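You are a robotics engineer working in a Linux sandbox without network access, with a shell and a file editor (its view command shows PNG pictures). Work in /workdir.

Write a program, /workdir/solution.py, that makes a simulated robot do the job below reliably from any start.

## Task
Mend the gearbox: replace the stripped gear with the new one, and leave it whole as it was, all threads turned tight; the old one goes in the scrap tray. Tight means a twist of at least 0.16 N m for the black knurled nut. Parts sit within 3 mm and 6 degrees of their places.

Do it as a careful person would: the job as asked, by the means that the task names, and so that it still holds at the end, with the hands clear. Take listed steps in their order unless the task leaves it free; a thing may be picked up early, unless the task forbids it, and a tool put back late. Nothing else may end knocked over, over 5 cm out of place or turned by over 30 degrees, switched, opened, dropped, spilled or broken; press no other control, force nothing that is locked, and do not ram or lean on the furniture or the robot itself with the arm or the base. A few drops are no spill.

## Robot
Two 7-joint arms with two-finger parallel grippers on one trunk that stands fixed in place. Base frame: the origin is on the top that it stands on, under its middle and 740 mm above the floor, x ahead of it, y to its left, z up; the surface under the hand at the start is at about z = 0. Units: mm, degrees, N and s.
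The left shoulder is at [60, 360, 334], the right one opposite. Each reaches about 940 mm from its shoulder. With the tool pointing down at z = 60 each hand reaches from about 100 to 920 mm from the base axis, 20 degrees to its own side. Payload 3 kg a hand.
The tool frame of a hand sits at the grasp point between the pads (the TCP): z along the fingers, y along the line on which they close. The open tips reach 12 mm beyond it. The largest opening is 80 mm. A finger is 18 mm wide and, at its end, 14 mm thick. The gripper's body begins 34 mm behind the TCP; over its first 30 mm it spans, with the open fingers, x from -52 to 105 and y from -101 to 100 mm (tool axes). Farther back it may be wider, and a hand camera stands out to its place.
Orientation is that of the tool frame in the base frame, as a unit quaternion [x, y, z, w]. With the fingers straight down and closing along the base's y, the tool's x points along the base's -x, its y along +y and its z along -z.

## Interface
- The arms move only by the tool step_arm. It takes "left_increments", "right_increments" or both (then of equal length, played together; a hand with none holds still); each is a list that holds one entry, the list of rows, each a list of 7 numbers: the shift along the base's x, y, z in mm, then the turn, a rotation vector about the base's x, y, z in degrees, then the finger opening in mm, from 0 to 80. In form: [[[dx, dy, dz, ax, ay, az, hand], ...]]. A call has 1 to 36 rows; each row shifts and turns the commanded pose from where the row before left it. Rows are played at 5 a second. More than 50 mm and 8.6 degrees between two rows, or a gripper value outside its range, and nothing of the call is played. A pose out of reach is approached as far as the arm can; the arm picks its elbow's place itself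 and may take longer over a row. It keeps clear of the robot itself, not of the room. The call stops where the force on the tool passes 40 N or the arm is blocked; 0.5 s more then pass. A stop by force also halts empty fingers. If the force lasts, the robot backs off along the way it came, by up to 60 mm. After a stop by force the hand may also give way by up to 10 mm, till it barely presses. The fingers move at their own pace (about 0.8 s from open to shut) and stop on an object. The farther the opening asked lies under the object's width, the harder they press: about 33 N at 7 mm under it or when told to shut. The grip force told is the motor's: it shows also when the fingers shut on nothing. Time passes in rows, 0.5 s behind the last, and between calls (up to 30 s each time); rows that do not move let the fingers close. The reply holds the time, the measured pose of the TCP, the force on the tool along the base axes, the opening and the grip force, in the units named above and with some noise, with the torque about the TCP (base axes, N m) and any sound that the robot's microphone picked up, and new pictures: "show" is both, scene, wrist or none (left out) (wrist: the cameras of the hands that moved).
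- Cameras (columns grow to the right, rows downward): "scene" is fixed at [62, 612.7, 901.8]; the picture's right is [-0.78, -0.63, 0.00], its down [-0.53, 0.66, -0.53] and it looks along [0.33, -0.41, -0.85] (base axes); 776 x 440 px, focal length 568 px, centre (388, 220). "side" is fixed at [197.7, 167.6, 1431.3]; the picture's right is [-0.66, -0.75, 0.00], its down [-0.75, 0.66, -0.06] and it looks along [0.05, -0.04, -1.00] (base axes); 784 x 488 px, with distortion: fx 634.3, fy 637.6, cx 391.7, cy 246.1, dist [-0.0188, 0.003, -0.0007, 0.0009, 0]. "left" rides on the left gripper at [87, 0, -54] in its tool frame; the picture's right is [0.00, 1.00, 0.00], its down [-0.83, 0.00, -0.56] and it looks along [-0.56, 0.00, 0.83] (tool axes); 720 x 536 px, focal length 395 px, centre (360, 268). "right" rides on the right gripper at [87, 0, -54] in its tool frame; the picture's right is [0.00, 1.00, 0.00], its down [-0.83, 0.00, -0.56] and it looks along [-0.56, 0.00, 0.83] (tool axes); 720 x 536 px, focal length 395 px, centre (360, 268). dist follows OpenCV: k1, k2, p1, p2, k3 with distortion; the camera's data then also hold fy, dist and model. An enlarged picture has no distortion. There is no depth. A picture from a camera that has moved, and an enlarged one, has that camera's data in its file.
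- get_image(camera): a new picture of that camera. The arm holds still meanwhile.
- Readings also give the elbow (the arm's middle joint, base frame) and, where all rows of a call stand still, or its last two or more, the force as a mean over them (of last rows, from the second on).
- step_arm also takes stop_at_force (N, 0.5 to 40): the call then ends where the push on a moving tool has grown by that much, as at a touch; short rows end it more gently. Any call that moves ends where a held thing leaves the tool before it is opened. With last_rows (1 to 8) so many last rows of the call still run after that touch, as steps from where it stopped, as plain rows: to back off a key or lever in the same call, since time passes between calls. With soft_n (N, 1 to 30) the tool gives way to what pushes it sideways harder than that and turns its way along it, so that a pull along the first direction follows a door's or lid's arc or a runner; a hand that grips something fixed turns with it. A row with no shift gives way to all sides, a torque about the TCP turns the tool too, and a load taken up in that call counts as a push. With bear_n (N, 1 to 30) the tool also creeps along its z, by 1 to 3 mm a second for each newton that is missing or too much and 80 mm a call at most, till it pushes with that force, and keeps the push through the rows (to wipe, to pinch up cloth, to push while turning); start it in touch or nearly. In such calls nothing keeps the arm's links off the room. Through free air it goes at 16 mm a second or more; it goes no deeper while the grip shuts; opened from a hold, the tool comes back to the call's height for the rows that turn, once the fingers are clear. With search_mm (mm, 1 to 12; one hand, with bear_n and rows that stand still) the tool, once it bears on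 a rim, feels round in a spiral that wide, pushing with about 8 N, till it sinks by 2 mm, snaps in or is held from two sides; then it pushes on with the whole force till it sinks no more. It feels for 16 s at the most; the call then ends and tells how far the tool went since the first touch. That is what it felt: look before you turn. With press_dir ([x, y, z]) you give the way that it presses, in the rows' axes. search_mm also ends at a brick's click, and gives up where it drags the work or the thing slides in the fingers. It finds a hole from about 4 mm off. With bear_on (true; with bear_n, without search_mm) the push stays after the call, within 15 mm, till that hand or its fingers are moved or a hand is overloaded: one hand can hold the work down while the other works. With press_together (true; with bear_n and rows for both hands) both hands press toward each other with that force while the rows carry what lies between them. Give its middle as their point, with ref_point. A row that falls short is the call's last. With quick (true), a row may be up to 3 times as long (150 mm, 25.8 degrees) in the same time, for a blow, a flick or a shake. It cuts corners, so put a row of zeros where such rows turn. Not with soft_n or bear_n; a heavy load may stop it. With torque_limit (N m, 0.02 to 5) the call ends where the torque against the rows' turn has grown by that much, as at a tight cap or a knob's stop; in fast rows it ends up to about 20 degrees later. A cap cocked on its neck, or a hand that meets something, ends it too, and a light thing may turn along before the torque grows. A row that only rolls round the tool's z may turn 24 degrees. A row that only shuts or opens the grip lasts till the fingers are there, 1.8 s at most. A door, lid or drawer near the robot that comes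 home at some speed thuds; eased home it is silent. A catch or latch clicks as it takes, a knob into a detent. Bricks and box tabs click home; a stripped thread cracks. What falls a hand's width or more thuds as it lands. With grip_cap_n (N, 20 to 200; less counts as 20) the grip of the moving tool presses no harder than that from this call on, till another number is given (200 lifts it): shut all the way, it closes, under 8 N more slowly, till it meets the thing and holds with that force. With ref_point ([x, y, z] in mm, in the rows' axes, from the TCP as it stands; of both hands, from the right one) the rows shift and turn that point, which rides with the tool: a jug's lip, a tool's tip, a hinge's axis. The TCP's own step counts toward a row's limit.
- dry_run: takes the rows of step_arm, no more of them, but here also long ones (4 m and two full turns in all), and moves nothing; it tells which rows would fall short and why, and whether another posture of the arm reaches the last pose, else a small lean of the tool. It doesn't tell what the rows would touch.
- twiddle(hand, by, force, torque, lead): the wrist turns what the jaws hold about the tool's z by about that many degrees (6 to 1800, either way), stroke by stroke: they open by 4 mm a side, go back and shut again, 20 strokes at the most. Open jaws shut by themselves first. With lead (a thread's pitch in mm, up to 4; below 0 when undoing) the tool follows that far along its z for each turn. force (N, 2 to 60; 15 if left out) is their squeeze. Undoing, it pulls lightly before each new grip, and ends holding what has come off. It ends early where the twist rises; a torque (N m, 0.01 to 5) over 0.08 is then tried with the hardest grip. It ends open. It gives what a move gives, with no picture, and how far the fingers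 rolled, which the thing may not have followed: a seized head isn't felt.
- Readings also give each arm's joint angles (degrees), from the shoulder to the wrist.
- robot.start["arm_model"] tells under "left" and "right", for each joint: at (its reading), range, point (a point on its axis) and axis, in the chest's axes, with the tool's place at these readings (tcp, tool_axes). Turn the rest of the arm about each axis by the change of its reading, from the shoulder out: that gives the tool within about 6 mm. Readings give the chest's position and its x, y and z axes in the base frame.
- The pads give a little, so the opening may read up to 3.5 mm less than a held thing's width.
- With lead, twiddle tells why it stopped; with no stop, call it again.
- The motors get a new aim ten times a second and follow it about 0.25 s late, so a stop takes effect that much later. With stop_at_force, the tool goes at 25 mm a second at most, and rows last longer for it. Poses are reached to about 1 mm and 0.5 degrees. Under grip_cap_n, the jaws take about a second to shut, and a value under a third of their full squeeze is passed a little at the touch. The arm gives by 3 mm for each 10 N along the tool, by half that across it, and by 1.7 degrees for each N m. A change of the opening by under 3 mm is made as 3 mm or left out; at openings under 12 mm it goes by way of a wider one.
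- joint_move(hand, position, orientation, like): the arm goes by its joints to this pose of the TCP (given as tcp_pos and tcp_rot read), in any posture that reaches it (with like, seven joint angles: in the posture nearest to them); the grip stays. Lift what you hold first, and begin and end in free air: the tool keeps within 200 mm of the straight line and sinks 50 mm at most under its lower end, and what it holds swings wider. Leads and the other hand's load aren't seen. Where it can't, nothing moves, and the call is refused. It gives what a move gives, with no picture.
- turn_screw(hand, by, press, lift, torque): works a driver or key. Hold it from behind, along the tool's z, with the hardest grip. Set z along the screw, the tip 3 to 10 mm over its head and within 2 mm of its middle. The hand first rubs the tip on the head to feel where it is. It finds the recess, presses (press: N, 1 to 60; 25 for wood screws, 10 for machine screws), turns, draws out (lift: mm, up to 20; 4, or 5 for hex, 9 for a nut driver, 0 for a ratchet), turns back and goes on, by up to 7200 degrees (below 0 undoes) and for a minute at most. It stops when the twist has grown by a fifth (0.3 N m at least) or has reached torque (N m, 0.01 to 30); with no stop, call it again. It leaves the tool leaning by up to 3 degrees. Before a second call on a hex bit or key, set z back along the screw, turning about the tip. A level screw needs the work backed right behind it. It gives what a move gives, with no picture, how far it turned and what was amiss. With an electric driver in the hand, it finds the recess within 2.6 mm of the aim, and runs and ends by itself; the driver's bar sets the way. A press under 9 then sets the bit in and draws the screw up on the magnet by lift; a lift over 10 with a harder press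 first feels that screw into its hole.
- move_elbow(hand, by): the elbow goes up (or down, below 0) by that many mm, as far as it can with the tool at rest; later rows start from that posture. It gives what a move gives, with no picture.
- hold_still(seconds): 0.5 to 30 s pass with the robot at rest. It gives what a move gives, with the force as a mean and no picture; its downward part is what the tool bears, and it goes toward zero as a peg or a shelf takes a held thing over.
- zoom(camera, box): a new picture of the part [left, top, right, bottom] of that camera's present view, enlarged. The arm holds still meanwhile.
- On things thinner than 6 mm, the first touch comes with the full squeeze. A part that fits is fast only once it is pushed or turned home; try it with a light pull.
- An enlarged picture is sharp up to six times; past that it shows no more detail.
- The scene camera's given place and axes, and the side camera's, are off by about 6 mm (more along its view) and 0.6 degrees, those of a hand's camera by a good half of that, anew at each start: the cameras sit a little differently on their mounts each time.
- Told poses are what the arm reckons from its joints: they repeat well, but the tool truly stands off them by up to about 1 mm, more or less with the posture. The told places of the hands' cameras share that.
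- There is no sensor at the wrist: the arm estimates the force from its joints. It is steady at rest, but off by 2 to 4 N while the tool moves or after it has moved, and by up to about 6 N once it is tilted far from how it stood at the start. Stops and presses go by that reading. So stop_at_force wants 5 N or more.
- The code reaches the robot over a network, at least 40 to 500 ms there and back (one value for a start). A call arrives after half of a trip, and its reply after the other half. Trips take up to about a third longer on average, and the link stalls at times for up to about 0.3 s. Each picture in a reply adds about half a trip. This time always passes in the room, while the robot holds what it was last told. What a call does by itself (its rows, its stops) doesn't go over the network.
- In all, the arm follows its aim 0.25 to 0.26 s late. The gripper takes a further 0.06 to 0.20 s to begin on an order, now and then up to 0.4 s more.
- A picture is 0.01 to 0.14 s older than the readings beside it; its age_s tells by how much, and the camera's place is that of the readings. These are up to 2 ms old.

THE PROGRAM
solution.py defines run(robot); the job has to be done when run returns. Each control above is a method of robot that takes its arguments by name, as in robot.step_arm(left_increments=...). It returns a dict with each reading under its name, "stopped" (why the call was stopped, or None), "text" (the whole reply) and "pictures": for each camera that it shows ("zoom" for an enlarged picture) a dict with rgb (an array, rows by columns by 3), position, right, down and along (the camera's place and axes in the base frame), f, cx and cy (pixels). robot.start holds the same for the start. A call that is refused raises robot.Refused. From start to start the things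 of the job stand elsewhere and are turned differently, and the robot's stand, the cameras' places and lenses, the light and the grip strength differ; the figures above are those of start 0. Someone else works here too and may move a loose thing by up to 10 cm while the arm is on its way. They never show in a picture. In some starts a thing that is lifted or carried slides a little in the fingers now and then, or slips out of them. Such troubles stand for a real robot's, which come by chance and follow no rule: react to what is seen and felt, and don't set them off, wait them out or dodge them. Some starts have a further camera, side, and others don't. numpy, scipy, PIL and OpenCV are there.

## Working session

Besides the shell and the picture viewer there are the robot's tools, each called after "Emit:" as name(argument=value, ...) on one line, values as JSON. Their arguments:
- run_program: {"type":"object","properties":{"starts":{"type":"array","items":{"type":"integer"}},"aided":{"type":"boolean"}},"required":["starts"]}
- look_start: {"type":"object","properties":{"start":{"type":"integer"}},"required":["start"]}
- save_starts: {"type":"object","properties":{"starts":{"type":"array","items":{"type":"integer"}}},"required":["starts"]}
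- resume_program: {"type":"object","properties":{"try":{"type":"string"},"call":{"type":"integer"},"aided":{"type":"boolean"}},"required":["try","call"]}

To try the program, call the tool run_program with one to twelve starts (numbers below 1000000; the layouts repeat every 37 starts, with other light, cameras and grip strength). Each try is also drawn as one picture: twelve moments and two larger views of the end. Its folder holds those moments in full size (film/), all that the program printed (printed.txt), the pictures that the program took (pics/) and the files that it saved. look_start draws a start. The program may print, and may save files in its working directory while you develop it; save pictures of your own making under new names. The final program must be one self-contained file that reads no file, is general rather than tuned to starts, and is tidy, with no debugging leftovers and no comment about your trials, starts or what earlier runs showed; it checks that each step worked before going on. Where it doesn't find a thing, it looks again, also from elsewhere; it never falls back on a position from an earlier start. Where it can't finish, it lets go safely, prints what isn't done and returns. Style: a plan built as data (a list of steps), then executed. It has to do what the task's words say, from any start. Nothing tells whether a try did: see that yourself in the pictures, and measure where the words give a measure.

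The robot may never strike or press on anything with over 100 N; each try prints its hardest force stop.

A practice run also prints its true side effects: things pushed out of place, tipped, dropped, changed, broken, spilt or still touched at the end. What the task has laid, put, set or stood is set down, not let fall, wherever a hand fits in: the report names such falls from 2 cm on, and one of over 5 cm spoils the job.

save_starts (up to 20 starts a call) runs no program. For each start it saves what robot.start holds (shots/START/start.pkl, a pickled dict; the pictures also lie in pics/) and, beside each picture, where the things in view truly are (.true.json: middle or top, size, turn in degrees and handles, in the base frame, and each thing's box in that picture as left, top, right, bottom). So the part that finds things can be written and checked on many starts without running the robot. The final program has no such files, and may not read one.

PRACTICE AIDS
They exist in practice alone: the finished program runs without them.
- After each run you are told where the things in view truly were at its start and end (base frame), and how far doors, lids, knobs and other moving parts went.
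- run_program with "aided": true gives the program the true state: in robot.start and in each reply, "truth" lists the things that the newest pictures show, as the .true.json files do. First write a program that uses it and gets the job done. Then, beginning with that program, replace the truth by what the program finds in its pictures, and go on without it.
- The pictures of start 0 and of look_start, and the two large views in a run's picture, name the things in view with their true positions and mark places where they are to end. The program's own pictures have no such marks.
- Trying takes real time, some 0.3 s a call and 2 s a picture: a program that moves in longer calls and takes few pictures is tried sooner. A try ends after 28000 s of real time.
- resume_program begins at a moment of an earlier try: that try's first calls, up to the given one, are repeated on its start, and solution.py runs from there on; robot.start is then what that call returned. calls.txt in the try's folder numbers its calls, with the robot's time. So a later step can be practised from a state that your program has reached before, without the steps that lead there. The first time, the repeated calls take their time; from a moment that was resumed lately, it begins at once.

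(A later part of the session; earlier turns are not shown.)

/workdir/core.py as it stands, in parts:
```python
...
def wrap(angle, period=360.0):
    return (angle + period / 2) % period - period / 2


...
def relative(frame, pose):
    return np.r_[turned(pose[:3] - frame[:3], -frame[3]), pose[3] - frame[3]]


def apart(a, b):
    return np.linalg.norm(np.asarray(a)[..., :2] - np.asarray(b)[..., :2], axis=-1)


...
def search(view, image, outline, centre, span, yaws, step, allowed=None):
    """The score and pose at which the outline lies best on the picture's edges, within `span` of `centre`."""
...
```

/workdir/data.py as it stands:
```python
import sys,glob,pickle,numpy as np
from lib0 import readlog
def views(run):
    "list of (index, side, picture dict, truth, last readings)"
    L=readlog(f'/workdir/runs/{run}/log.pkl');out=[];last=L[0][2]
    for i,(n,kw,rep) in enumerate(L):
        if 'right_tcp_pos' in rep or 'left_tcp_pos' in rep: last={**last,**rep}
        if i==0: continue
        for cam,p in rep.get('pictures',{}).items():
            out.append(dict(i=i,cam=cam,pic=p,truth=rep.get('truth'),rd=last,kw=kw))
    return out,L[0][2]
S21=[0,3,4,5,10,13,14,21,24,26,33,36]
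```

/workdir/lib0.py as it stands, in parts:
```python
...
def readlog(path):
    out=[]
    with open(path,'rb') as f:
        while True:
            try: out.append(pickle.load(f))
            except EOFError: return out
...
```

Emit:
run_program(starts=[1,13,17,4,9,29], aided=true)

```text
start 1: the program ran to its end; ended at 1038 s after 464 calls; force stops 0; side effects: none; picture: runs/024_start1/film.png
truly, at the start (base frame, mm): gearbox frame middle [308.0, 27.0, 72.0], turned -106.0 degrees; blue gear middle [321.0, 70.0, 85.0], turned -106.0 degrees; new gear middle [228.0, 283.0, 21.0], turned -112.0 degrees; green gear middle [304.0, 13.0, 103.0], turned -106.0 degrees; yellow output gear middle [296.0, -16.0, 119.0], turned -106.0 degrees; clear gear cover middle [308.0, 27.0, 120.0], turned -106.0 degrees; black knurled nut middle [332.0, 107.0, 132.0], turned -106.0 degrees; black knurled nut middle [285.0, -53.0, 132.0], turned -106.0 degrees; stripped gear middle [313.0, 41.0, 94.0], turned -106.0 degrees; scrap top [403.0, -270.0, 16.0], turned -90.0 degrees; gearbox repair leaflet middle [595.0, 18.0, 133.0], turned -91.0 degrees; scrap tray middle [403.0, -270.0, 25.0], turned -90.0 degrees; teal t-shirt middle [323.0, 527.0, 45.0], its own corners (two of the hem, then the upper outer ends) [[333.0, 521.0, 55.0], [339.0, 612.0, 1.0], [344.0, 543.0, 1.0], [203.0, 565.0, 1.0]], the middle of its top edge [288.0, 543.0, 4.0], 13% lying open; gearbox repair kit board middle [337.0, 24.0, 6.0], turned -90.0 degrees
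truly, at the end (base frame, mm): gearbox frame middle [309.0, 28.0, 72.0], turned -106.0 degrees; blue gear middle [321.0, 71.0, 85.0], turned -108.0 degrees; new gear middle [313.0, 42.0, 94.0], turned 149.0 degrees; green gear middle [304.0, 13.0, 103.0], turned -110.0 degrees; yellow output gear middle [296.0, -16.0, 119.0], turned -114.0 degrees; clear gear cover middle [309.0, 28.0, 120.0], turned -106.0 degrees; black knurled nut middle [332.0, 107.0, 132.0], turned -177.0 degrees; black knurled nut middle [305.0, 214.0, 20.0], turned -60.0 degrees; stripped gear middle [403.0, -271.0, 25.0], turned 128.0 degrees; scrap top [403.0, -270.0, 16.0], turned -90.0 degrees; teal t-shirt middle [323.0, 527.0, 45.0], its own corners (two of the hem, then the upper outer ends) [[333.0, 521.0, 55.0], [339.0, 612.0, 1.0], [344.0, 543.0, 1.0], [203.0, 565.0, 1.0]], the middle of its top edge [288.0, 543.0, 4.0], 13% lying open
288 t664 fit: the green gear slid in the fingers
348 t788 fit: the cover slid in the fingers
463 t1033 choose_grasp: no hand gets at the nut at the output end
463 t1033 choose_grasp: no hand gets at the nut at the output end
463 t1033 choose_grasp: no hand gets at the nut at the output end
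463 t1033 choose_grasp: no hand gets at the nut at the output end
463 t1033 choose_grasp: no hand gets at the nut at the output end
463 t1033 choose_grasp: no hand gets at the nut at the output end
Stopped: no hand gets at the nut at the output end. Not done: fit the nut at the output end; tighten the nut at the output end; inspect.
real 1928 s

start 13: the program ran to its end; ended at 1065 s after 551 calls; force stops 0; side effects: none; picture: runs/024_start13/film.png
truly, at the start (base frame, mm): gearbox frame middle [315.0, -100.0, 72.0], turned -120.0 degrees; blue gear middle [337.0, -62.0, 85.0], turned -120.0 degrees; new gear middle [276.0, 227.0, 21.0], turned -118.0 degrees; green gear middle [307.0, -113.0, 103.0], turned -120.0 degrees; yellow output gear middle [292.0, -139.0, 119.0], turned -120.0 degrees; clear gear cover middle [315.0, -100.0, 120.0], turned -120.0 degrees; black knurled nut middle [356.0, -29.0, 132.0], turned -120.0 degrees; black knurled nut middle [273.0, -172.0, 132.0], turned -120.0 degrees; stripped gear middle [322.0, -88.0, 94.0], turned -120.0 degrees; scrap top [373.0, -340.0, 16.0], turned -92.0 degrees; gearbox repair leaflet middle [597.0, -36.0, 133.0], turned -92.0 degrees; scrap tray middle [373.0, -340.0, 25.0], turned -92.0 degrees; yellow cloth middle [310.0, -498.0, 20.0], its own corners [[201.0, -460.0, 1.0], [306.0, -512.0, 1.0], [354.0, -579.0, 1.0], [317.0, -435.0, 1.0]], 20% lying open; gearbox repair kit board middle [319.0, -43.0, 6.0], turned -92.0 degrees
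truly, at the end (base frame, mm): gearbox frame middle [313.0, -99.0, 72.0], turned -121.0 degrees; blue gear middle [336.0, -60.0, 85.0], turned -121.0 degrees; new gear middle [321.0, -86.0, 94.0], turned 167.0 degrees; green gear middle [306.0, -112.0, 103.0], turned -120.0 degrees; yellow output gear middle [290.0, -137.0, 119.0], turned -111.0 degrees; clear gear cover middle [313.0, -99.0, 120.0], turned -121.0 degrees; black knurled nut middle [356.0, -27.0, 132.0], turned 54.0 degrees; black knurled nut middle [271.0, -170.0, 132.0], turned 95.0 degrees; stripped gear middle [374.0, -340.0, 25.0], turned -129.0 degrees; scrap top [373.0, -340.0, 16.0], turned -92.0 degrees; teal t-shirt middle [322.0, 477.0, 45.0], its own corners (two of the hem, then the upper outer ends) [[333.0, 472.0, 55.0], [339.0, 562.0, 1.0], [343.0, 494.0, 1.0], [203.0, 516.0, 1.0]], the middle of its top edge [288.0, 493.0, 4.0], 13% lying open
313 t617 close_on: the fingers didn't get round the cover
371 t728 fit: the nut at the motor's end slid in the fingers
The gearbox is mended and the stripped gear is in the tray.
real 2154 s

start 17: the program ran to its end; ended at 1221 s after 594 calls; force stops 0; side effects: none; picture: runs/024_start17/film.png
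truly, at the start (base frame, mm): gearbox frame middle [364.0, 119.0, 72.0], turned -81.0 degrees; blue gear middle [357.0, 163.0, 85.0], turned -81.0 degrees; new gear middle [227.0, 226.0, 21.0], turned -50.0 degrees; green gear middle [366.0, 104.0, 103.0], turned -81.0 degrees; yellow output gear middle [371.0, 74.0, 119.0], turned -81.0 degrees; clear gear cover middle [364.0, 119.0, 120.0], turned -81.0 degrees; black knurled nut middle [351.0, 201.0, 132.0], turned -81.0 degrees; black knurled nut middle [376.0, 37.0, 132.0], turned -81.0 degrees; stripped gear middle [361.0, 133.0, 94.0], turned -81.0 degrees; scrap top [362.0, -313.0, 16.0], turned -93.0 degrees; gearbox repair leaflet middle [589.0, -47.0, 133.0], turned -91.0 degrees; teal t-shirt middle [323.0, 477.0, 45.0], its own corners (two of the hem, then the upper outer ends) [[333.0, 471.0, 55.0], [339.0, 562.0, 1.0], [344.0, 493.0, 1.0], [203.0, 515.0, 1.0]], the middle of its top edge [288.0, 493.0, 4.0], 13% lying open; scrap tray middle [362.0, -313.0, 25.0], turned -93.0 degrees; gearbox repair kit board middle [312.0, -15.0, 6.0], turned -93.0 degrees
truly, at the end (base frame, mm): gearbox frame middle [363.0, 118.0, 72.0], turned -82.0 degrees; blue gear middle [357.0, 162.0, 85.0], turned -82.0 degrees; new gear middle [361.0, 133.0, 94.0], turned -118.0 degrees; green gear middle [365.0, 103.0, 103.0], turned -81.0 degrees; yellow output gear middle [370.0, 73.0, 119.0], turned -70.0 degrees; clear gear cover middle [363.0, 118.0, 120.0], turned -82.0 degrees; black knurled nut middle [351.0, 200.0, 132.0], turned -105.0 degrees; black knurled nut middle [375.0, 36.0, 132.0], turned -119.0 degrees; stripped gear middle [362.0, -308.0, 25.0], turned -139.0 degrees; scrap top [362.0,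 -313.0, 16.0], turned -93.0 degrees; teal t-shirt middle [323.0, 477.0, 45.0], its own corners (two of the hem, then the upper outer ends) [[333.0, 471.0, 55.0], [339.0, 562.0, 1.0], [344.0, 493.0, 1.0], [203.0, 515.0, 1.0]], the middle of its top edge [288.0, 493.0, 4.0], 13% lying open
257 t555 fit: the new gear slid in the fingers
273 t592 fit: the new gear slid in the fingers
317 t682 fit: the green gear slid in the fingers
333 t720 fit: the green gear slid in the fingers
The gearbox is mended and the stripped gear is in the tray.
real 2418 s

start 4: the program ran to its end; ended at 1303 s after 616 calls; force stops 1, the hardest at 40 N; side effects: none; picture: runs/024_start4/film.png
truly, at the start (base frame, mm): gearbox frame middle [332.0, 46.0, 72.0], turned -85.0 degrees; blue gear middle [329.0, 90.0, 85.0], turned -85.0 degrees; new gear middle [222.0, 41.0, 21.0], turned 137.0 degrees; green gear middle [334.0, 31.0, 103.0], turned -85.0 degrees; yellow output gear middle [336.0, 1.0, 119.0], turned -85.0 degrees; clear gear cover middle [332.0, 46.0, 120.0], turned -85.0 degrees; black knurled nut middle [325.0, 128.0, 132.0], turned -85.0 degrees; black knurled nut middle [339.0, -37.0, 132.0], turned -85.0 degrees; stripped gear middle [331.0, 61.0, 94.0], turned -85.0 degrees; scrap top [409.0, -284.0, 16.0], turned -90.0 degrees; gearbox repair leaflet middle [610.0, 8.0, 133.0], turned -90.0 degrees; scrap tray middle [409.0, -284.0, 25.0], turned -90.0 degrees; gearbox repair kit board middle [346.0, 12.0, 6.0], turned -90.0 degrees
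truly, at the end (base frame, mm): gearbox frame middle [331.0, 44.0, 72.0], turned -86.0 degrees; blue gear middle [328.0, 89.0, 85.0], turned -86.0 degrees; new gear middle [330.0, 59.0, 94.0], turned -14.0 degrees; green gear middle [332.0, 29.0, 103.0], turned -85.0 degrees; yellow output gear middle [334.0, -1.0, 119.0], turned -75.0 degrees; clear gear cover middle [330.0, 44.0, 120.0], turned -86.0 degrees; black knurled nut middle [325.0, 127.0, 132.0], turned 123.0 degrees; black knurled nut middle [336.0, -38.0, 132.0], turned 164.0 degrees; stripped gear middle [407.0, -277.0, 25.0], turned 127.0 degrees; scrap top [409.0, -284.0, 16.0], turned -90.0 degrees; teal t-shirt middle [323.0, 527.0, 45.0], its own corners (two of the hem, then the upper outer ends) [[333.0, 521.0, 55.0], [339.0, 612.0, 1.0], [344.0, 543.0, 1.0], [203.0, 565.0, 1.0]], the middle of its top edge [288.0, 543.0, 4.0], 13% lying open
22 t45 close_on: stopped in row 1 (right hand): the force on the tool passed its limit 
30 t61 close_on: the fingers didn't get round the nut at the output end
263 t575 fit: the new gear slid in the fingers
279 t613 fit: the new gear slid in the fingers
434 t918 fit: the nut at the motor's end slid in the fingers
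The gearbox is mended and the stripped gear is in the tray.
real 2518 s

start 9: the program ran to its end; ended at 1283 s after 581 calls; force stops 0; side effects: none; picture: runs/024_start9/film.png
truly, at the start (base frame, mm): gearbox frame middle [303.0, 13.0, 72.0], turned -106.0 degrees; blue gear middle [316.0, 56.0, 85.0], turned -106.0 degrees; new gear middle [258.0, 287.0, 21.0], turned 75.0 degrees; green gear middle [299.0, -1.0, 103.0], turned -106.0 degrees; yellow output gear middle [291.0, -30.0, 119.0], turned -106.0 degrees; clear gear cover middle [303.0, 13.0, 120.0], turned -106.0 degrees; black knurled nut middle [326.0, 93.0, 132.0], turned -106.0 degrees; black knurled nut middle [280.0, -67.0, 132.0], turned -106.0 degrees; stripped gear middle [307.0, 27.0, 94.0], turned -106.0 degrees; scrap top [416.0, -242.0, 16.0], turned -87.0 degrees; gearbox repair leaflet middle [622.0, 19.0, 133.0], turned -90.0 degrees; gearbox repair kit board middle [338.0, 49.0, 6.0], turned -87.0 degrees; scrap tray middle [416.0, -242.0, 25.0], turned -87.0 degrees
truly, at the end (base frame, mm): gearbox frame middle [302.0, 14.0, 72.0], turned -107.0 degrees; blue gear middle [315.0, 57.0, 85.0], turned -107.0 degrees; new gear middle [306.0, 28.0, 94.0], turned 145.0 degrees; green gear middle [297.0, 0.0, 103.0], turned -106.0 degrees; yellow output gear middle [289.0, -29.0, 119.0], turned 133.0 degrees; clear gear cover middle [302.0, 14.0, 120.0], turned -107.0 degrees; black knurled nut middle [326.0, 93.0, 132.0], turned 78.0 degrees; black knurled nut middle [278.0, -66.0, 132.0], turned 160.0 degrees; stripped gear middle [418.0, -243.0, 25.0], turned -126.0 degrees; scrap top [417.0, -243.0, 16.0], turned -87.0 degrees; teal t-shirt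 middle [323.0, 527.0, 45.0], its own corners (two of the hem, then the upper outer ends) [[333.0, 521.0, 55.0], [339.0, 612.0, 1.0], [344.0, 543.0, 1.0], [203.0, 565.0, 1.0]], the middle of its top edge [288.0, 543.0, 4.0], 13% lying open
259 t590 fit: the new gear slid in the fingers
275 t633 fit: the new gear slid in the fingers
291 t675 fit: the new gear slid in the fingers
357 t814 fit: the yellow gear slid in the fingers
The gearbox is mended and the stripped gear is in the tray.
real 2481 s

start 29: the program ran to its end; ended at 1541 s after 657 calls; force stops 0; side effects: none; picture: runs/024_start29/film.png
truly, at the start (base frame, mm): gearbox frame middle [324.0, 31.0, 72.0], turned -109.0 degrees; blue gear middle [338.0, 74.0, 85.0], turned -109.0 degrees; new gear middle [283.0, 337.0, 21.0], turned -98.0 degrees; green gear middle [319.0, 17.0, 103.0], turned -109.0 degrees; yellow output gear middle [310.0, -11.0, 119.0], turned -109.0 degrees; clear gear cover middle [324.0, 31.0, 120.0], turned -109.0 degrees; black knurled nut middle [351.0, 110.0, 132.0], turned -109.0 degrees; black knurled nut middle [297.0, -47.0, 132.0], turned -109.0 degrees; stripped gear middle [329.0, 45.0, 94.0], turned -109.0 degrees; scrap top [397.0, -246.0, 16.0], turned -90.0 degrees; gearbox repair leaflet middle [603.0, 8.0, 133.0], turned -90.0 degrees; scrap tray middle [397.0, -246.0, 25.0], turned -90.0 degrees; gearbox repair kit board middle [334.0, 49.0, 6.0], turned -90.0 degrees
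truly, at the end (base frame, mm): gearbox frame middle [322.0, 28.0, 72.0], turned -110.0 degrees; blue gear middle [338.0, 70.0, 85.0], turned -108.0 degrees; new gear middle [328.0, 42.0, 94.0], turned 142.0 degrees; green gear middle [317.0, 14.0, 103.0], turned -110.0 degrees; yellow output gear middle [307.0, -14.0, 119.0], turned -84.0 degrees; clear gear cover middle [323.0, 28.0, 120.0], turned -110.0 degrees; black knurled nut middle [350.0, 106.0, 134.0], turned 12.0 degrees; black knurled nut middle [295.0, -50.0, 132.0], turned 100.0 degrees; stripped gear middle [396.0, -245.0, 25.0], turned 127.0 degrees; scrap top [397.0, -246.0, 16.0], turned -90.0 degrees; teal t-shirt middle [323.0, 527.0, 45.0], its own corners (two of the hem, then the upper outer ends) [[333.0, 521.0, 55.0], [339.0, 612.0, 1.0], [344.0, 543.0, 1.0], [203.0, 565.0, 1.0]], the middle of its top edge [288.0, 543.0, 4.0], 13% lying open
288 t692 fit: the new gear doesn't go on
297 t715 fit: the new gear slid in the fingers
315 t762 fit: the new gear slid in the fingers
368 t882 close_on: the fingers missed the yellow gear
421 t998 take: stopped in row 6 (right hand): the held thing left the tool; the comma
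445 t1062 fit: the nut at the motor's end slid in the fingers
508 t1193 check_height: the nut at the motor's end doesn't sit right
The gearbox is mended and the stripped gear is in the tray.
real 2773 s
```

```bash
cd /workdir
cat > t13.py <<'E'
# in-hand sightings of a run: program's numbers against the truth
import sys,re
from data import *
from core import *
np.set_printoptions(precision=1,suppress=True,linewidth=200)
NAME={'new gear':'new gear','green gear':'green gear','yellow gear':'yellow output gear','cover':'clear gear cover','stripped gear':'stripped gear'}
def held(run):
    L=readlog(f'runs/{run}/log.pkl');out=[];side='right';mount={}
    for l in open(f'runs/{run}/trace.txt'):
        m=re.search(r'measure_camera (\w+)',l)
        if m: cs=m[1]
        m=re.search(r'fit_mount.*-> \(\[(.*?)\]',l)
        if m: mount[cs]=np.array(m[1].split(),float)
        m=re.search(r'^\s*(\d+) +\S+ ( *)sight_held (.*?) \[(.*?)\] -> \((.*?), \[(.*?)\]',l)
        if m:
            n=int(m[1]);rep=L[n][2];side=L[n][1]['camera'];k=n
            while side+'_tcp_pos' not in L[k][2]: k-=1
            rd=L[k][2];c=Rotation.from_quat(rd[side+'_tcp_rot']).apply([0,1,0]);P=np.r_[rd[side+'_tcp_pos'],np.degrees(np.arctan2(-c[0],c[1]))]
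            ts=[t for t in rep['truth'] if t['name']==NAME.get(m[3],'black knurled nut')]
            t=min(ts,key=lambda t:apart(t['centre'],P)) if ts else None
            out.append(dict(n=n,name=m[3],near=np.array(m[4].split(),float),score=float(m[5]),got=np.array(m[6].split(),float),P=P,t=t,pic=rep['pictures'][side],mount=mount[side],op=rd[side+'_opening']))
    return out
if __name__=='__main__':
  for run in sys.argv[1:]:
    print(run)
    for h in held(run):
        if h['n']<230: continue
        t=h['t'];T=relative(h['P'],np.r_[t['centre'][:2],t['foot_top_z'][0],t['yaw']]) if t else np.zeros(4)
        print(' ',h['n'],h['name'][:9].ljust(9),'z%3d'%h['P'][2],'held',relative(h['P'],h['near'])[[0,2]],'seen %.2f'%h['score'],relative(h['P'],h['got'])[:2],'%.1f'%wrap(h['got'][3]-h['near'][3]),'true',T[:3],'tilt',t and t['tilt'],'op',h['op'])
E
python3 t13.py 024_start17 024_start9 024_start29
```

```text
024_start17
  248 new gear  z 25 held [  0.3 -13.1] seen 0.58 [0.8 0.3] 0.1 true [ -0.   -0.6 -13.1] tilt 0 op 46.8
  251 new gear  z185 held [  0.3 -13.1] seen 0.52 [ 1.2 -0.7] 0.0 true [ -0.2   0.3 -12.7] tilt 0 op 46.8
  264 new gear  z 24 held [  0.  -12.8] seen 0.58 [0.4 0.6] 0.3 true [ -0.6  -0.1 -12.8] tilt 0 op 46.4
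  267 new gear  z185 held [  0.  -12.8] seen 0.57 [ 1.  -0.7] 0.0 true [ -0.6  -0.2 -12.6] tilt 0 op 46.4
  280 new gear  z 24 held [ -0.5 -12.8] seen 0.58 [0.2 0.2] -0.1 true [ -1.5  -0.1 -12.8] tilt 0 op 46.8
  283 new gear  z184 held [ -0.6 -12.8] seen 0.49 [ 0.3 -0.5] 0.2 true [ -0.9   0.2 -12.5] tilt 0 op 46.8
  308 green gea z 25 held [  0. -13.] seen 0.52 [1.1 0.5] 0.2 true [ -0.6  -0.5 -13. ] tilt 0 op 46.8
  311 green gea z185 held [  0. -13.] seen 0.50 [ 1.  -0.7] 0.3 true [ -0.6   0.1 -13.4] tilt 0 op 46.8
  324 green gea z 24 held [ -0.8 -12.9] seen 0.55 [0.3 0.3] -0.2 true [ -1.6  -0.4 -12.9] tilt 0 op 46.8
  327 green gea z185 held [ -0.8 -12.9] seen 0.52 [ 0.2 -0.7] 0.2 true [ -0.6  -0.1 -12.7] tilt 0 op 46.8
  340 green gea z 25 held [ -0.5 -13.3] seen 0.50 [-0.1  0.6] -0.3 true [ -0.6   0.  -13.3] tilt 0 op 46.4
  343 green gea z184 held [ -0.5 -13.3] seen 0.46 [ 0.2 -0.2] -0.1 true [ -1.3  -0.1 -13.4] tilt 0 op 46.4
  368 yellow ge z 38 held [  0.6 -26.3] seen 0.49 [ 1.2 -0.4] 0.6 true [ -0.1  -0.1 -26.3] tilt 0 op 14.8
  371 yellow ge z184 held [  0.6 -26.3] seen 0.29 [ 0.9 -0.6] -5.8 true [ -0.   -0.2 -26.2] tilt 0 op 14.8
  396 cover     z 24 held [  0.7 -12.9] seen 0.71 [ 1.2 -0.3] 0.1 true [ -0.    0.3 -12.9] tilt 0 op 45.2
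  399 cover     z215 held [  0.7 -12.9] seen 0.59 [ 0.9 -0.1] 0.0 true [ -0.3   0.7 -13.2] tilt 0 op 45.2
  415 nut at th z 28 held [ -0.4 -16.9] seen 0.67 [ 1.9 -0.4] 1.5 true [ -2.2   0.4 -15.9] tilt 0 op 25.7
  418 nut at th z184 held [ -0.4 -16.9] seen 0.79 [ 1.2 -0.3] 1.1 true [ -2.2   0.1 -15.6] tilt 0 op 25.7
  434 nut at th z146 held [  0.7 -16.4] seen 0.73 [ 2.6 -0.4] 2.5 true [  2.4   0.3 -16.7] tilt 0 op 25.4
  506 nut at th z 27 held [  0.4 -15.8] seen 0.70 [ 0.8 -0.2] 0.3 true [ -1.1   0.5 -15.8] tilt 0 op 25.7
  509 nut at th z185 held [  0.4 -15.8] seen 0.74 [ 0.6 -0.2] 0.0 true [ -1.6   0.9 -15.3] tilt 0 op 25.7
  525 nut at th z147 held [  0.2 -16.7] seen 0.73 [ 0.4 -0.2] 1.4 true [  2.   -0.2 -17. ] tilt 0 op 25.4
024_start9
  231 stripped  z 99 held [ -0.3 -14.3] seen 0.29 [-0.7  0.3] 0.6 true [ -0.9  -0.2 -14.3] tilt 0 op 46.4
  250 new gear  z 25 held [ -0.1 -13.5] seen 0.68 [-0.  -0.4] -0.4 true [  0.4   0.7 -13.5] tilt 0 op 46.8
  253 new gear  z184 held [ -0.1 -13.5] seen 0.40 [1.2 0.7] 0.3 true [  0.2  -0.  -13.5] tilt 0 op 46.8
  266 new gear  z 25 held [  0.  -13.5] seen 0.65 [ 0.  -0.9] 0.4 true [  0.1   0.1 -13.5] tilt 0 op 46.8
  269 new gear  z184 held [  0.  -13.5] seen 0.39 [0.2 0.6] -0.2 true [  0.5   0.  -13.4] tilt 0 op 46.8
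  282 new gear  z 24 held [ -0.1 -12.4] seen 0.67 [ 0.7 -0.5] 0.2 true [  0.6   0.5 -12.4] tilt 0 op 46.8
  285 new gear  z184 held [ -0.1 -12.4] seen 0.36 [1.4 0.5] 0.1 true [  0.6   0.1 -11.7] tilt 0 op 46.8
  298 new gear  z 25 held [ -0.2 -13.7] seen 0.64 [ 0.8 -0.5] 0.4 true [  0.4   0.7 -13.7] tilt 0 op 46.8
  301 new gear  z184 held [ -0.2 -13.7] seen 0.34 [0.8 0.3] 0.7 true [  0.3  -0.2 -13.8] tilt 1 op 46.8
  323 green gea z 24 held [ -0.1 -12.6] seen 0.55 [0.5 0.1] -0.2 true [ -0.8  -0.8 -12.6] tilt 0 op 46.8
  326 green gea z185 held [ -0.1 -12.6] seen 0.42 [ 0.3 -0. ] -0.3 true [  0.2  -0.3 -12.2] tilt 0 op 46.8
  348 yellow ge z 39 held [  0.3 -27.7] seen 0.51 [ 0.7 -0.2] 0.0 true [  1.2  -0.2 -27.7] tilt 0 op 15.2
  351 yellow ge z184 held [  0.3 -27.7] seen 0.26 [0.9 0.7] -0.5 true [  0.4   0.2 -27.7] tilt 0 op 15.2
  366 yellow ge z 39 held [ -0.1 -27.5] seen 0.50 [0.2 0.2] 0.4 true [  0.3  -0.3 -27.5] tilt 0 op 15.2
  369 yellow ge z184 held [ -0.1 -27.5] seen 0.28 [1.1 0.2] -0.1 true [  0.2  -0.  -27.7] tilt 0 op 15.2
  385 cover     z 24 held [ -0.4 -12.4] seen 0.63 [-0.3  0.4] 0.0 true [ -0.2  -0.6 -12.4] tilt 0 op 45.6
  388 cover     z215 held [ -0.4 -12.4] seen 0.48 [-0.9  0.5] 0.2 true [ -0.8  -0.2 -13.1] tilt 0 op 45.6
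  410 nut at th z 28 held [  0.2 -16.3] seen 0.63 [ 0.3 -0.2] 1.4 true [ -0.8  -0.3 -16.3] tilt 0 op 25.6
  413 nut at th z185 held [  0.2 -16.3] seen 0.76 [0.1 0.3] 1.1 true [ -0.6  -0.8 -16.7] tilt 0 op 25.6
  429 nut at th z146 held [ -0.4 -16.5] seen 0.71 [-0.6 -0.6] 2.2 true [ -0.8  -0.2 -16.8] tilt 0 op 25.6
  497 nut at th z 27 held [ -0.1 -15.3] seen 0.69 [0.6 0.6] 0.5 true [ -0.4  -0.5 -15.3] tilt 0 op 25.6
  500 nut at th z184 held [ -0.1 -15.3] seen 0.79 [-0.2  0.4] 0.0 true [ -1.1  -0.2 -15. ] tilt 0 op 25.6
  516 nut at th z145 held [  0.4 -14.8] seen 0.64 [ 0.2 -0.2] 1.2 true [ -0.1   0.1 -15.1] tilt 0 op 25.6
024_start29
  241 stripped  z 97 held [ -0.2 -12.8] seen 0.35 [0.2 0.6] -0.4 true [ -1.1   0.2 -12.8] tilt 0 op 46.9
  260 new gear  z 24 held [  0.  -12.4] seen 0.60 [ 0.  -0.3] 0.1 true [ -0.2  -0.3 -12.4] tilt 0 op 46.9
  263 new gear  z185 held [  0.  -12.4] seen 0.43 [-0.3  0.3] -0.2 true [ -0.4  -0.  -12.7] tilt 0 op 46.9
  291 new gear  z185 held [  0.  -12.4] seen 0.20 [-4.   0.5] -3.1 true [  0.5  -0.3 -16. ] tilt 0 op 46.5
  306 new gear  z 25 held [  0.4 -13.3] seen 0.63 [0.6 0.2] 0.2 true [ -0.   -0.1 -13.3] tilt 0 op 46.9
  309 new gear  z184 held [  0.4 -13.3] seen 0.45 [-0.   0.9] -0.1 true [  0.4   0.1 -13.8] tilt 0 op 46.9
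  324 new gear  z 25 held [ -0.2 -13.4] seen 0.63 [0.2 0.3] 0.0 true [ -0.1  -0.2 -13.4] tilt 0 op 46.9
  327 new gear  z185 held [ -0.2 -13.4] seen 0.44 [-0.4  0.5] 0.1 true [ -0.3  -0.1 -14. ] tilt 0 op 46.9
  349 green gea z 24 held [  0.  -12.9] seen 0.60 [ 0.8 -0.2] 0.0 true [ -0.6  -0.4 -12.9] tilt 0 op 46.9
  352 green gea z184 held [  0.  -12.9] seen 0.45 [0.3 0.5] 0.1 true [ -1.5   0.2 -12.5] tilt 0 op 46.9
  382 yellow ge z 39 held [ -0.5 -27.8] seen 0.46 [0.2 0.8] 0.0 true [ -0.8   0.  -27.8] tilt 0 op 15.4
  385 yellow ge z184 held [ -0.5 -27.8] seen 0.33 [0.6 0.5] -0.2 true [ -0.8  -0.4 -27.9] tilt 0 op 15.4
  401 cover     z 24 held [ -0.3 -12.7] seen 0.64 [-0.2  0.5] -0.1 true [ -0.9  -0.4 -12.7] tilt 0 op 45.5
  404 cover     z214 held [ -0.3 -12.7] seen 0.51 [-0.4  0.4] 0.0 true [ -1.   -0.1 -12.8] tilt 0 op 45.5
  420 nut at th z 27 held [  0.  -15.8] seen 0.69 [ 0.5 -0.5] 3.4 true [ -0.   -0.1 -15.8] tilt 0 op 25.9
  436 nut at th z 28 held [  0.1 -16.3] seen 0.71 [ 0.6 -0.8] 4.6 true [  0.1  -0.7 -16.3] tilt 2 op 25.5
  439 nut at th z184 held [  0.1 -16.3] seen 0.70 [1.1 0.6] 2.4 true [  1.   -0.2 -16.7] tilt 2 op 25.5
  454 nut at th z 27 held [ -0.2 -15.9] seen 0.67 [ 1.5 -0.4] -6.6 true [  0.1  -0.  -15.9] tilt 0 op 26.2
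  457 nut at th z184 held [ -0.2 -15.9] seen 0.75 [1.2 0.5] -7.0 true [  0.1   0.1 -15.1] tilt 0 op 26.2
  473 nut at th z146 held [  0.4 -16.5] seen 0.71 [ 1.3 -0.6] 1.8 true [ -0.2  -0.1 -16.8] tilt 0 op 25.5
  517 nut at th z141 held [  0.  -17.1] seen 0.74 [ 7.1 -0.1] -7.7 true [  0.1  -0.4 -13.1] tilt 0 op 26.2
  557 nut at th z 28 held [  0.4 -16.2] seen 0.66 [0.7 0.1] 4.1 true [ -0.2  -0.3 -16.2] tilt 0 op 25.5
  560 nut at th z185 held [  0.4 -16.2] seen 0.66 [1.6 0. ] 1.2 true [ -0.9   0.  -15.6] tilt 0 op 25.5
  576 nut at th z147 held [  0.6 -17. ] seen 0.74 [ 0.9 -0.7] 3.7 true [  0.8   0.6 -17.3] tilt 0 op 25.5
```

```bash
cd /workdir && cat > t14.py <<'E'
from t13 import *
np.set_printoptions(precision=2,suppress=True,linewidth=200)
run='024_start17';L=readlog(f'runs/{run}/log.pkl')
print(L[248][2].keys(),L[248][2]['pictures']['right'].keys())
for h in held(run):
    if not 240<h['n']<330: continue
    k=h['n']-1;rd=L[k][2];R=Rotation.from_quat(rd['right_tcp_rot']);p=h['pic']
    print(h['n'],R.inv().apply(np.array(p['position'])-rd['right_tcp_pos']),R.inv().apply(p['along']),R.inv().apply(p['right']),'tilt',np.degrees(R.apply([0,0,1])[:2]),relative(h['P'],h['got'])[:2])
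E
python3 t14.py; cut -c1-170 runs/024_start17/trace.txt | awk '$1>=243 && $1<=251'
```

```text
dict_keys(['stopped', 'text', 'taken', 'truth', 'pictures']) dict_keys(['position', 'right', 'down', 'along', 'f', 'cx', 'cy', 'age_s', 'rgb'])
248 [ 86.35   0.31 -52.33] [-0.56  0.    0.83] [ 0.  1. -0.] tilt [-0.12  0.11] [0.81 0.27]
251 [ 86.15  -0.36 -52.42] [-0.56 -0.    0.83] [-0.  1.  0.] tilt [-0.16 -0.01] [ 1.21 -0.69]
264 [ 86.38   0.53 -52.58] [-0.56  0.    0.83] [ 0.  1. -0.] tilt [ 0.01 -0.11] [0.44 0.62]
267 [ 86.11  -0.63 -52.63] [-0.56  0.    0.83] [ 0.  1. -0.] tilt [-0.09  0.07] [ 1.01 -0.67]
280 [ 86.43   0.19 -52.68] [-0.56  0.    0.83] [-0.  1. -0.] tilt [ 0.01 -0.11] [0.24 0.15]
283 [ 86.41  -0.22 -52.47] [-0.56 -0.    0.83] [-0.  1.  0.] tilt [ 0.09 -0.07] [ 0.33 -0.46]
308 [ 86.33   0.56 -53.03] [-0.56  0.    0.83] [-0.  1. -0.] tilt [-0.12 -0.11] [1.08 0.45]
311 [ 85.95  -0.45 -52.69] [-0.56  0.    0.83] [-0.  1. -0.] tilt [-0.07 -0.09] [ 1.01 -0.66]
324 [ 86.3    0.25 -52.98] [-0.56  0.    0.83] [-0.  1. -0.] tilt [ 0.01 -0.11] [0.28 0.35]
327 [ 86.27  -0.51 -52.84] [-0.56 -0.    0.83] [-0.  1. -0.] tilt [-0.01  0.16] [ 0.19 -0.74]
 243  518.7      glimpse new gear [ 233.1  103.    12.  -140.7] 14 -> (0.86, [233.1 105.   12.    0. ])
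 243  518.7      sight new gear [233.1 105.   12.    0. ] -> (0.71, [233.3 103.9  12.    2. ])
 243  518.7      choose_grasp new gear <right y3 p0>
 243  518.7      choose_grasp  -> <right y2 p0>
 243  518.7     find  -> <right y2 p0>
 243  518.7     close_on new gear [233.3 103.9  12.    2. ] <right y2 p0>
 244  520.4      . r step [-0.4  1.4  0.  -0.8] p [233.2, 103.6, 164.6] F [-1.0, -1.3, 1.5] Mz 0.07 op 61.6   
 245  525.9      . r step [   0.1    0.3 -114.6    0. ] 11.0 p [233.4, 104.0, 50.0] F [-2.4, -0.7, 2.3] Mz 0.03 op 61.6   
 246  529.3      . r step [ -0.1  -0.1 -25.   -0. ] 8.0 p [233.0, 103.6, 25.2] F [-1.8, -0.6, 2.0] Mz 0.08 op 61.6   
 247  531.1      . r step [0. 0. 0. 0.] p [233.0, 103.6, 25.1] F [-1.8, -0.5, 2.0] Mz 0.08 op 46.8   
 248  531.1      see_load 
 248  531.1       sight_held new gear [233.3 103.6  12.    2. ] -> (0.58, [233.8 103.9  12.    2.1])
 248  531.1      see_load  -> [  0.8   0.3 -13.1   0. ]
 249  533.5     . r step [  0.    0.  159.9   0. ] p [232.6, 103.7, 185.3] F [0.6, -1.4, -1.2] Mz 0.07 op 46.8   
 249  533.5   look_at_gearbox 
 250  537.1    . r step [138.3 -28.9  -0.3  96.8] p [371.3, 75.2, 185.7] F [-0.6, -0.7, -0.2] Mz 0.13 op 46.8   
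 251  537.1    sight_gearbox [364.  119.3   0.  278.8] 8 3 -> [364.1 119.3   0.  278.8]
 251  537.1   look_at_gearbox  -> ..
 251  537.1   see_load 
 251  537.1    sight_held new gear [371.3  75.5 172.6  98.6] -> (0.52, [371.8  76.5 172.6  98.6])
 251  537.1   see_load  -> [  1.2  -0.7 -13.1  -0.1]
 251  537.1   free_spot right
 251  537.1   free_spot  -> ([232.4 102.9  12. ], 12.00)
 251  537.1   set_down [232.4 102.9  12. ] 12.00
```

```bash
cd /workdir && cut -c1-150 runs/024_start29/trace.txt | awk '$1>=263 && $1<=274 || $1>=285 && $1<=288' | grep -v "sight\|see_load\|look_at"; echo ....;  cut -c1-150 runs/024_start29/trace.txt | awk '$1>=459 && $1<=466 || $1>=473 && $1<=478 || $1>=496 && $1<=545' | grep -v "sight\|see_load\|look_at\|regrip\|turn_nut\|\[0. 0. 0. 0.\]"
```

```text
 264  646.6   . r step [19.6 56.4  0.  -0.4] p [328.4, 46.2, 185.2] F [0.7, -2.1, 0.3] Mz -0.03 op 46.5   
 265  649.7   . r step [  0.3  -0.4 -47.    0. ] 11.0 p [328.3, 45.7, 138.4] F [0.1, -1.1, 2.4] Mz -0.08 op 46.5   
 266  651.2   . r step [ 0.4  0.1 -3.2  0. ] p [329.5, 46.6, 136.7] F [-0.5, -0.7, 4.5] Mz -0.07 op 46.5   
 267  652.9   . r step [  0.    0.  -43.3   0. ] 9.0 p [329.6, 46.5, 136.7] F [-0.6, -0.1, 1.8] Mz -0.12 op 46.5  ose now lies on the row's line, as f
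 268  654.3   . r step [0. 0. 0. 0.] p [329.6, 46.5, 136.7] F [-0.5, 0.1, 1.4] Mz -0.12 op 46.5   
 269  655.6   . r step [-0.4  0.6 -1.5  0. ] p [328.7, 45.9, 136.5] F [0.5, -0.5, 2.5] Mz -0.16 op 46.5   
 270  657.5   . r step [  0.    0.  -43.1   0. ] 9.0 p [328.6, 45.9, 135.4] F [-0.3, -0.8, 1.1] Mz -0.12 op 46.5  ose now lies on the row's line, as f
 271  659.0   . r step [0.  0.  1.3 0. ] p [328.8, 46.2, 136.8] F [0.2, 0.0, -0.3] Mz -0.16 op 46.5   
 272  660.3   . r step [-0.5 -1.8 -1.6  0. ] p [328.5, 45.0, 135.3] F [0.5, 1.9, 1.1] Mz -0.13 op 46.5   
 273  666.6   . r step [  0.    0.  -41.9   0. ] 9.0 p [328.7, 44.9, 101.3] F [1.2, -1.6, 3.1] Mz -0.15 op 46.5  ose now lies on the row's line, as fa
 274  668.0   . r step [0.  0.  2.5 0. ] p [328.6, 44.7, 103.3] F [2.0, -1.2, 0.2] Mz -0.12 op 46.5   
 285  686.5   . r step [  0.    0.  -12.4   0. ] 9.0 p [328.3, 45.0, 100.9] F [0.9, -1.2, 2.8] Mz -0.19 op 46.5  ose now lies on the row's line, as fa
 286  687.9   . r step [0.  0.  2.5 0. ] p [328.5, 44.9, 102.8] F [1.4, -1.2, 0.3] Mz -0.31 op 46.5   
 287  689.4   . r step [ 0.   0.   0.  -4.4] p [328.3, 44.8, 103.1] F [0.9, -1.1, 0.1] Mz -0.38 op 46.5   
 288  691.6   . r step [ 0.   0.  -9.7  0. ] 9.0 p [328.2, 45.1, 100.9] F [0.6, -1.4, 2.2] Mz -0.4 op 46.5  ose now lies on the row's line, as far alo
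 288  691.6   TROUBLE in fit : the new gear doesn't go on
 288  691.6  recover 
....
 459 1093.8   . r step [  0.1   0.2 -29.4   0. ] 11.0 p [350.3, 110.7, 154.9] F [2.3, -1.0, 0.7] Mz 0.01 op 26.2   
 460 1095.2   . r step [ 0.  -0.2 -3.5 -0.1] p [350.1, 110.6, 151.6] F [2.3, -0.6, 1.3] Mz -0.01 op 26.2   
 461 1097.5   . r step [ 0.   0.  -9.4  0. ] 9.0 p [350.6, 109.8, 145.4] F [0.9, -0.9, 1.5] Mz -0.01 op 26.2  ose now lies on the row's line, as far a
 462 1099.0   . r step [0.  0.  0.6 0. ] p [350.6, 109.8, 145.4] F [1.3, -3.4, -0.3] Mz 0.0 op 26.2   
 462 1099.0   release 
 463 1100.9   release  -> [350.5 109.6 129.5 -71.8]
 464 1102.5   . r step [ 0.   0.  38.6  0. ] p [350.5, 110.1, 184.8] F [1.7, -1.2, -1.4] Mz -0.41 op 30.4   
 464 1102.5  tighten nut at the motor's end
 464 1102.5   grip_nut nut at the motor's end -1
 465 1104.2     . r step [ 0.   0.  30.2  0. ] p [350.1, 110.5, 214.8] F [1.4, -2.0, -0.7] Mz -0.24 op 30.4   
 466 1106.1     . r join  p [309.2, -11.1, 215.2] F [1.0, 0.9, -1.9] Mz -0.26 op 30.4 [ 53 -10   1 149   0  40 -17]  
 473 1120.6   grip_nut  -> 210.18
 474 1123.4    . r step [   0.     0.    -0.5 -180. ] 0.2 p [350.9, 109.4, 146.5] F [1.5, -0.8, 0.9] Mz -0.03 op 25.5  the amount asked; the commanded
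 475 1126.2    . r step [ 0.   0.   2.5 67.4] p [350.2, 109.8, 149.2] F [1.0, 0.0, 0.3] Mz -0.09 op 37.4   
 476 1127.6    . r step [ 0.7 -0.2 -3.1 -0.2] p [351.7, 110.0, 145.8] F [0.0, 0.1, 2.8] Mz 0.07 op 37.4   
 478 1132.1    . r step [   0.     0.    -0.5 -180. ] 0.2 p [350.5, 109.2, 145.2] F [-2.8, -1.2, 1.3] Mz -0.03 op 25.9   
 496 1172.0    . r step [ 0.1  0.2 -4.2 -0.2] p [351.0, 109.7, 144.1] F [1.0, 0.3, 2.2] Mz -0.25 op 38.1   
 498 1175.3    . r step [   0.     0.    -0.5 -180. ] 0.2 p [351.0, 109.8, 144.1] F [0.9, 0.0, 0.9] Mz -0.2 op 25.9  the amount asked; the commanded p
 499 1177.8    . r step [ 0.   0.   4.9 45. ] p [350.5, 109.5, 149.0] F [2.0, -0.4, 0.2] Mz -0.28 op 37.8   
 500 1179.2    . r step [ 0.4  0.3 -4.7 -0.2] p [351.1, 110.0, 143.8] F [1.7, -1.5, 1.9] Mz -0.24 op 37.8   
 502 1182.4    . r step [   0.     0.    -0.5 -180. ] 0.2 p [351.3, 109.7, 143.9] F [1.4, -1.0, 2.7] Mz 0.1 op 25.9  the amount asked; the commanded p
 503 1184.2    . r step [  0.   0.  -0. -12.] p [351.3, 109.7, 143.9] F [1.3, 0.5, 1.7] Mz -0.14 op 25.9   
 503 1184.2   release 
 504 1185.9   release  -> [351.  109.7 127.4 216.7]
 504 1185.9   check_height nut at the motor's end
 505 1187.4    . r step [ 0.   0.  20.1  0. ] p [351.2, 109.5, 164.4] F [1.5, 0.7, 0.2] Mz -0.24 op 30.1   
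 507 1192.0    . r step [ -0.9   0.8 -16.2   0. ] 8.0 p [350.7, 110.2, 156.0] F [0.5, 0.5, 2.1] Mz -0.1 op 0.0  ose now lies on the row's line, as far
 508 1193.3    . r step [ 0.  0. 29.  0.] p [350.7, 110.1, 184.9] F [0.9, 0.1, 0.2] Mz -0.2 op 0.0   
 508 1193.3    TROUBLE in check_height : the nut at the motor's end doesn't sit right
 508 1193.3  recover 
 508 1193.3  tighten nut at the motor's end
 508 1193.3   grip_nut nut at the motor's end -1
 509 1195.0     . r step [ 0.   0.  30.1  0. ] p [350.6, 110.3, 215.3] F [2.5, -1.4, -1.2] Mz -0.16 op 0.0   
 510 1198.5     . r join  p [309.0, -10.9, 215.5] F [0.8, -0.7, 0.6] Mz 0.04 op 0.0 [ 53 -10   2 149   0  41 -17]  
 511 1200.2     . r step [ -0.1   0.1 -30.5   0.1] p [308.8, -10.4, 184.2] F [1.5, 0.2, 0.9] Mz -0.22 op 0.0   
 512 1200.2    close_on nut at the motor's end [350.9 110.5 124.  251. ] <right y210 p0>
 513 1205.7     . r step [ 42.1 120.9   0.  138.8] p [349.9, 110.2, 184.9] F [1.9, -2.0, 1.3] Mz -0.06 op 39.9   
 514 1207.9     . r step [  1.    0.3 -24.9   0. ] 11.0 p [350.6, 110.5, 159.4] F [0.4, -1.6, 3.3] Mz -0.15 op 39.9   
 515 1211.2     . r step [  0.3  -0.  -19.4  -0. ] 8.0 p [351.1, 110.0, 140.9] F [0.7, -0.8, 0.7] Mz 0.03 op 39.9   
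 517 1213.0   grip_nut  -> 210.00
 518 1218.0    . r step [   0.     0.    -0.5 -180. ] 0.2 p [351.1, 109.6, 140.6] F [2.9, -3.8, 1.2] Mz -0.28 op 26.2   
 519 1221.6    . r step [  0.    0.    8.4 179.8] p [350.6, 110.8, 149.0] F [1.5, 0.1, 1.3] Mz -0.19 op 38.1   
 520 1223.2    . r step [ 0.6 -1.1 -9.   0.1] p [352.0, 108.7, 140.1] F [-0.4, 0.8, 1.5] Mz -0.12 op 38.1   
 522 1229.4    . r step [   0.     0.    -0.5 -180. ] 0.2 p [351.5, 109.6, 139.6] F [0.9, 1.7, 1.7] Mz -0.28 op 26.2   
 523 1233.1    . r step [  0.    0.    9.4 180.1] p [351.9, 108.8, 149.3] F [1.6, -0.6, 1.2] Mz -0.13 op 38.1   
 524 1234.8    . r step [-0.5  0.8 -9.3 -0.2] p [351.4, 109.9, 139.8] F [1.4, -1.4, 1.9] Mz -0.07 op 38.1   
 526 1238.1    . r step [   0.     0.    -0.5 -180. ] 0.2 p [351.8, 109.6, 140.0] F [1.1, -1.9, 2.3] Mz -0.26 op 26.2  the amount asked; the commanded
 527 1240.2    . r step [ 0.   0.   9.  22.5] p [351.6, 109.5, 149.1] F [0.3, -2.3, -0.9] Mz -0.18 op 38.1   
 528 1242.0    . r step [ 0.1  0.2 -9.1  0.1] p [351.8, 109.9, 140.3] F [1.5, -2.0, 2.0] Mz -0.13 op 38.1   
 530 1252.7    . r step [   0.     0.    -0.5 -180. ] 0.2 p [351.2, 109.4, 139.5] F [-1.3, -1.3, 0.2] Mz -0.15 op 25.5   
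 531 1256.6    . r step [  0.    0.    9.5 179.9] p [351.9, 110.3, 149.2] F [1.6, -0.2, 0.9] Mz -0.33 op 37.8   
 532 1258.1    . r step [-0.4 -0.6 -9.2  0.1] p [351.5, 109.3, 140.4] F [1.6, -0.3, 1.7] Mz -0.26 op 37.8   
 534 1261.4    . r step [   0.     0.    -0.5 -180. ] 0.2 p [351.5, 109.5, 140.5] F [1.0, -0.1, 1.3] Mz -0.11 op 25.5  the amount asked; the commanded
 535 1264.1    . r step [ 0.   0.   8.5 24. ] p [350.9, 109.9, 149.2] F [2.0, -1.2, -0.7] Mz -0.22 op 37.8   
 536 1265.7    . r step [ 0.6 -0.5 -9.2 -0.3] p [352.1, 109.6, 139.5] F [0.1, -1.3, 1.7] Mz -0.34 op 37.8   
 538 1273.7    . r step [   0.     0.    -0.5 -180. ] 0.2 p [351.9, 109.6, 139.2] F [0.5, -4.9, 3.3] Mz -0.01 op 25.9  the amount asked; the commanded
 539 1277.2    . r step [ 0.   0.   9.8 87.5] p [351.8, 109.6, 149.5] F [0.1, -1.7, -1.1] Mz -0.28 op 37.8   
 540 1278.8    . r step [ 0.1  0.2 -9.5  0.2] p [352.1, 110.0, 139.6] F [0.6, -1.9, 1.5] Mz -0.2 op 37.8   
 542 1282.7    . r step [   0.     0.    -0.5 -180. ] 0.2 p [352.1, 109.7, 139.6] F [-0.4, -1.3, 2.0] Mz 0.05 op 26.2  the amount asked; the commanded
 543 1284.5    . r step [  0.   0.  -0. -12.] p [352.1, 109.6, 139.6] F [0.9, -0.9, 1.6] Mz -0.27 op 26.2   
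 543 1284.5   release 
 544 1285.9   release  -> [352.1 109.6 122.5 211.7]
 544 1285.9   check_height nut at the motor's end
 545 1287.2    . r step [ 0.   0.  24.5  0. ] p [352.1, 109.6, 164.3] F [1.7, -0.7, -0.9] Mz -0.17 op 30.1   
```

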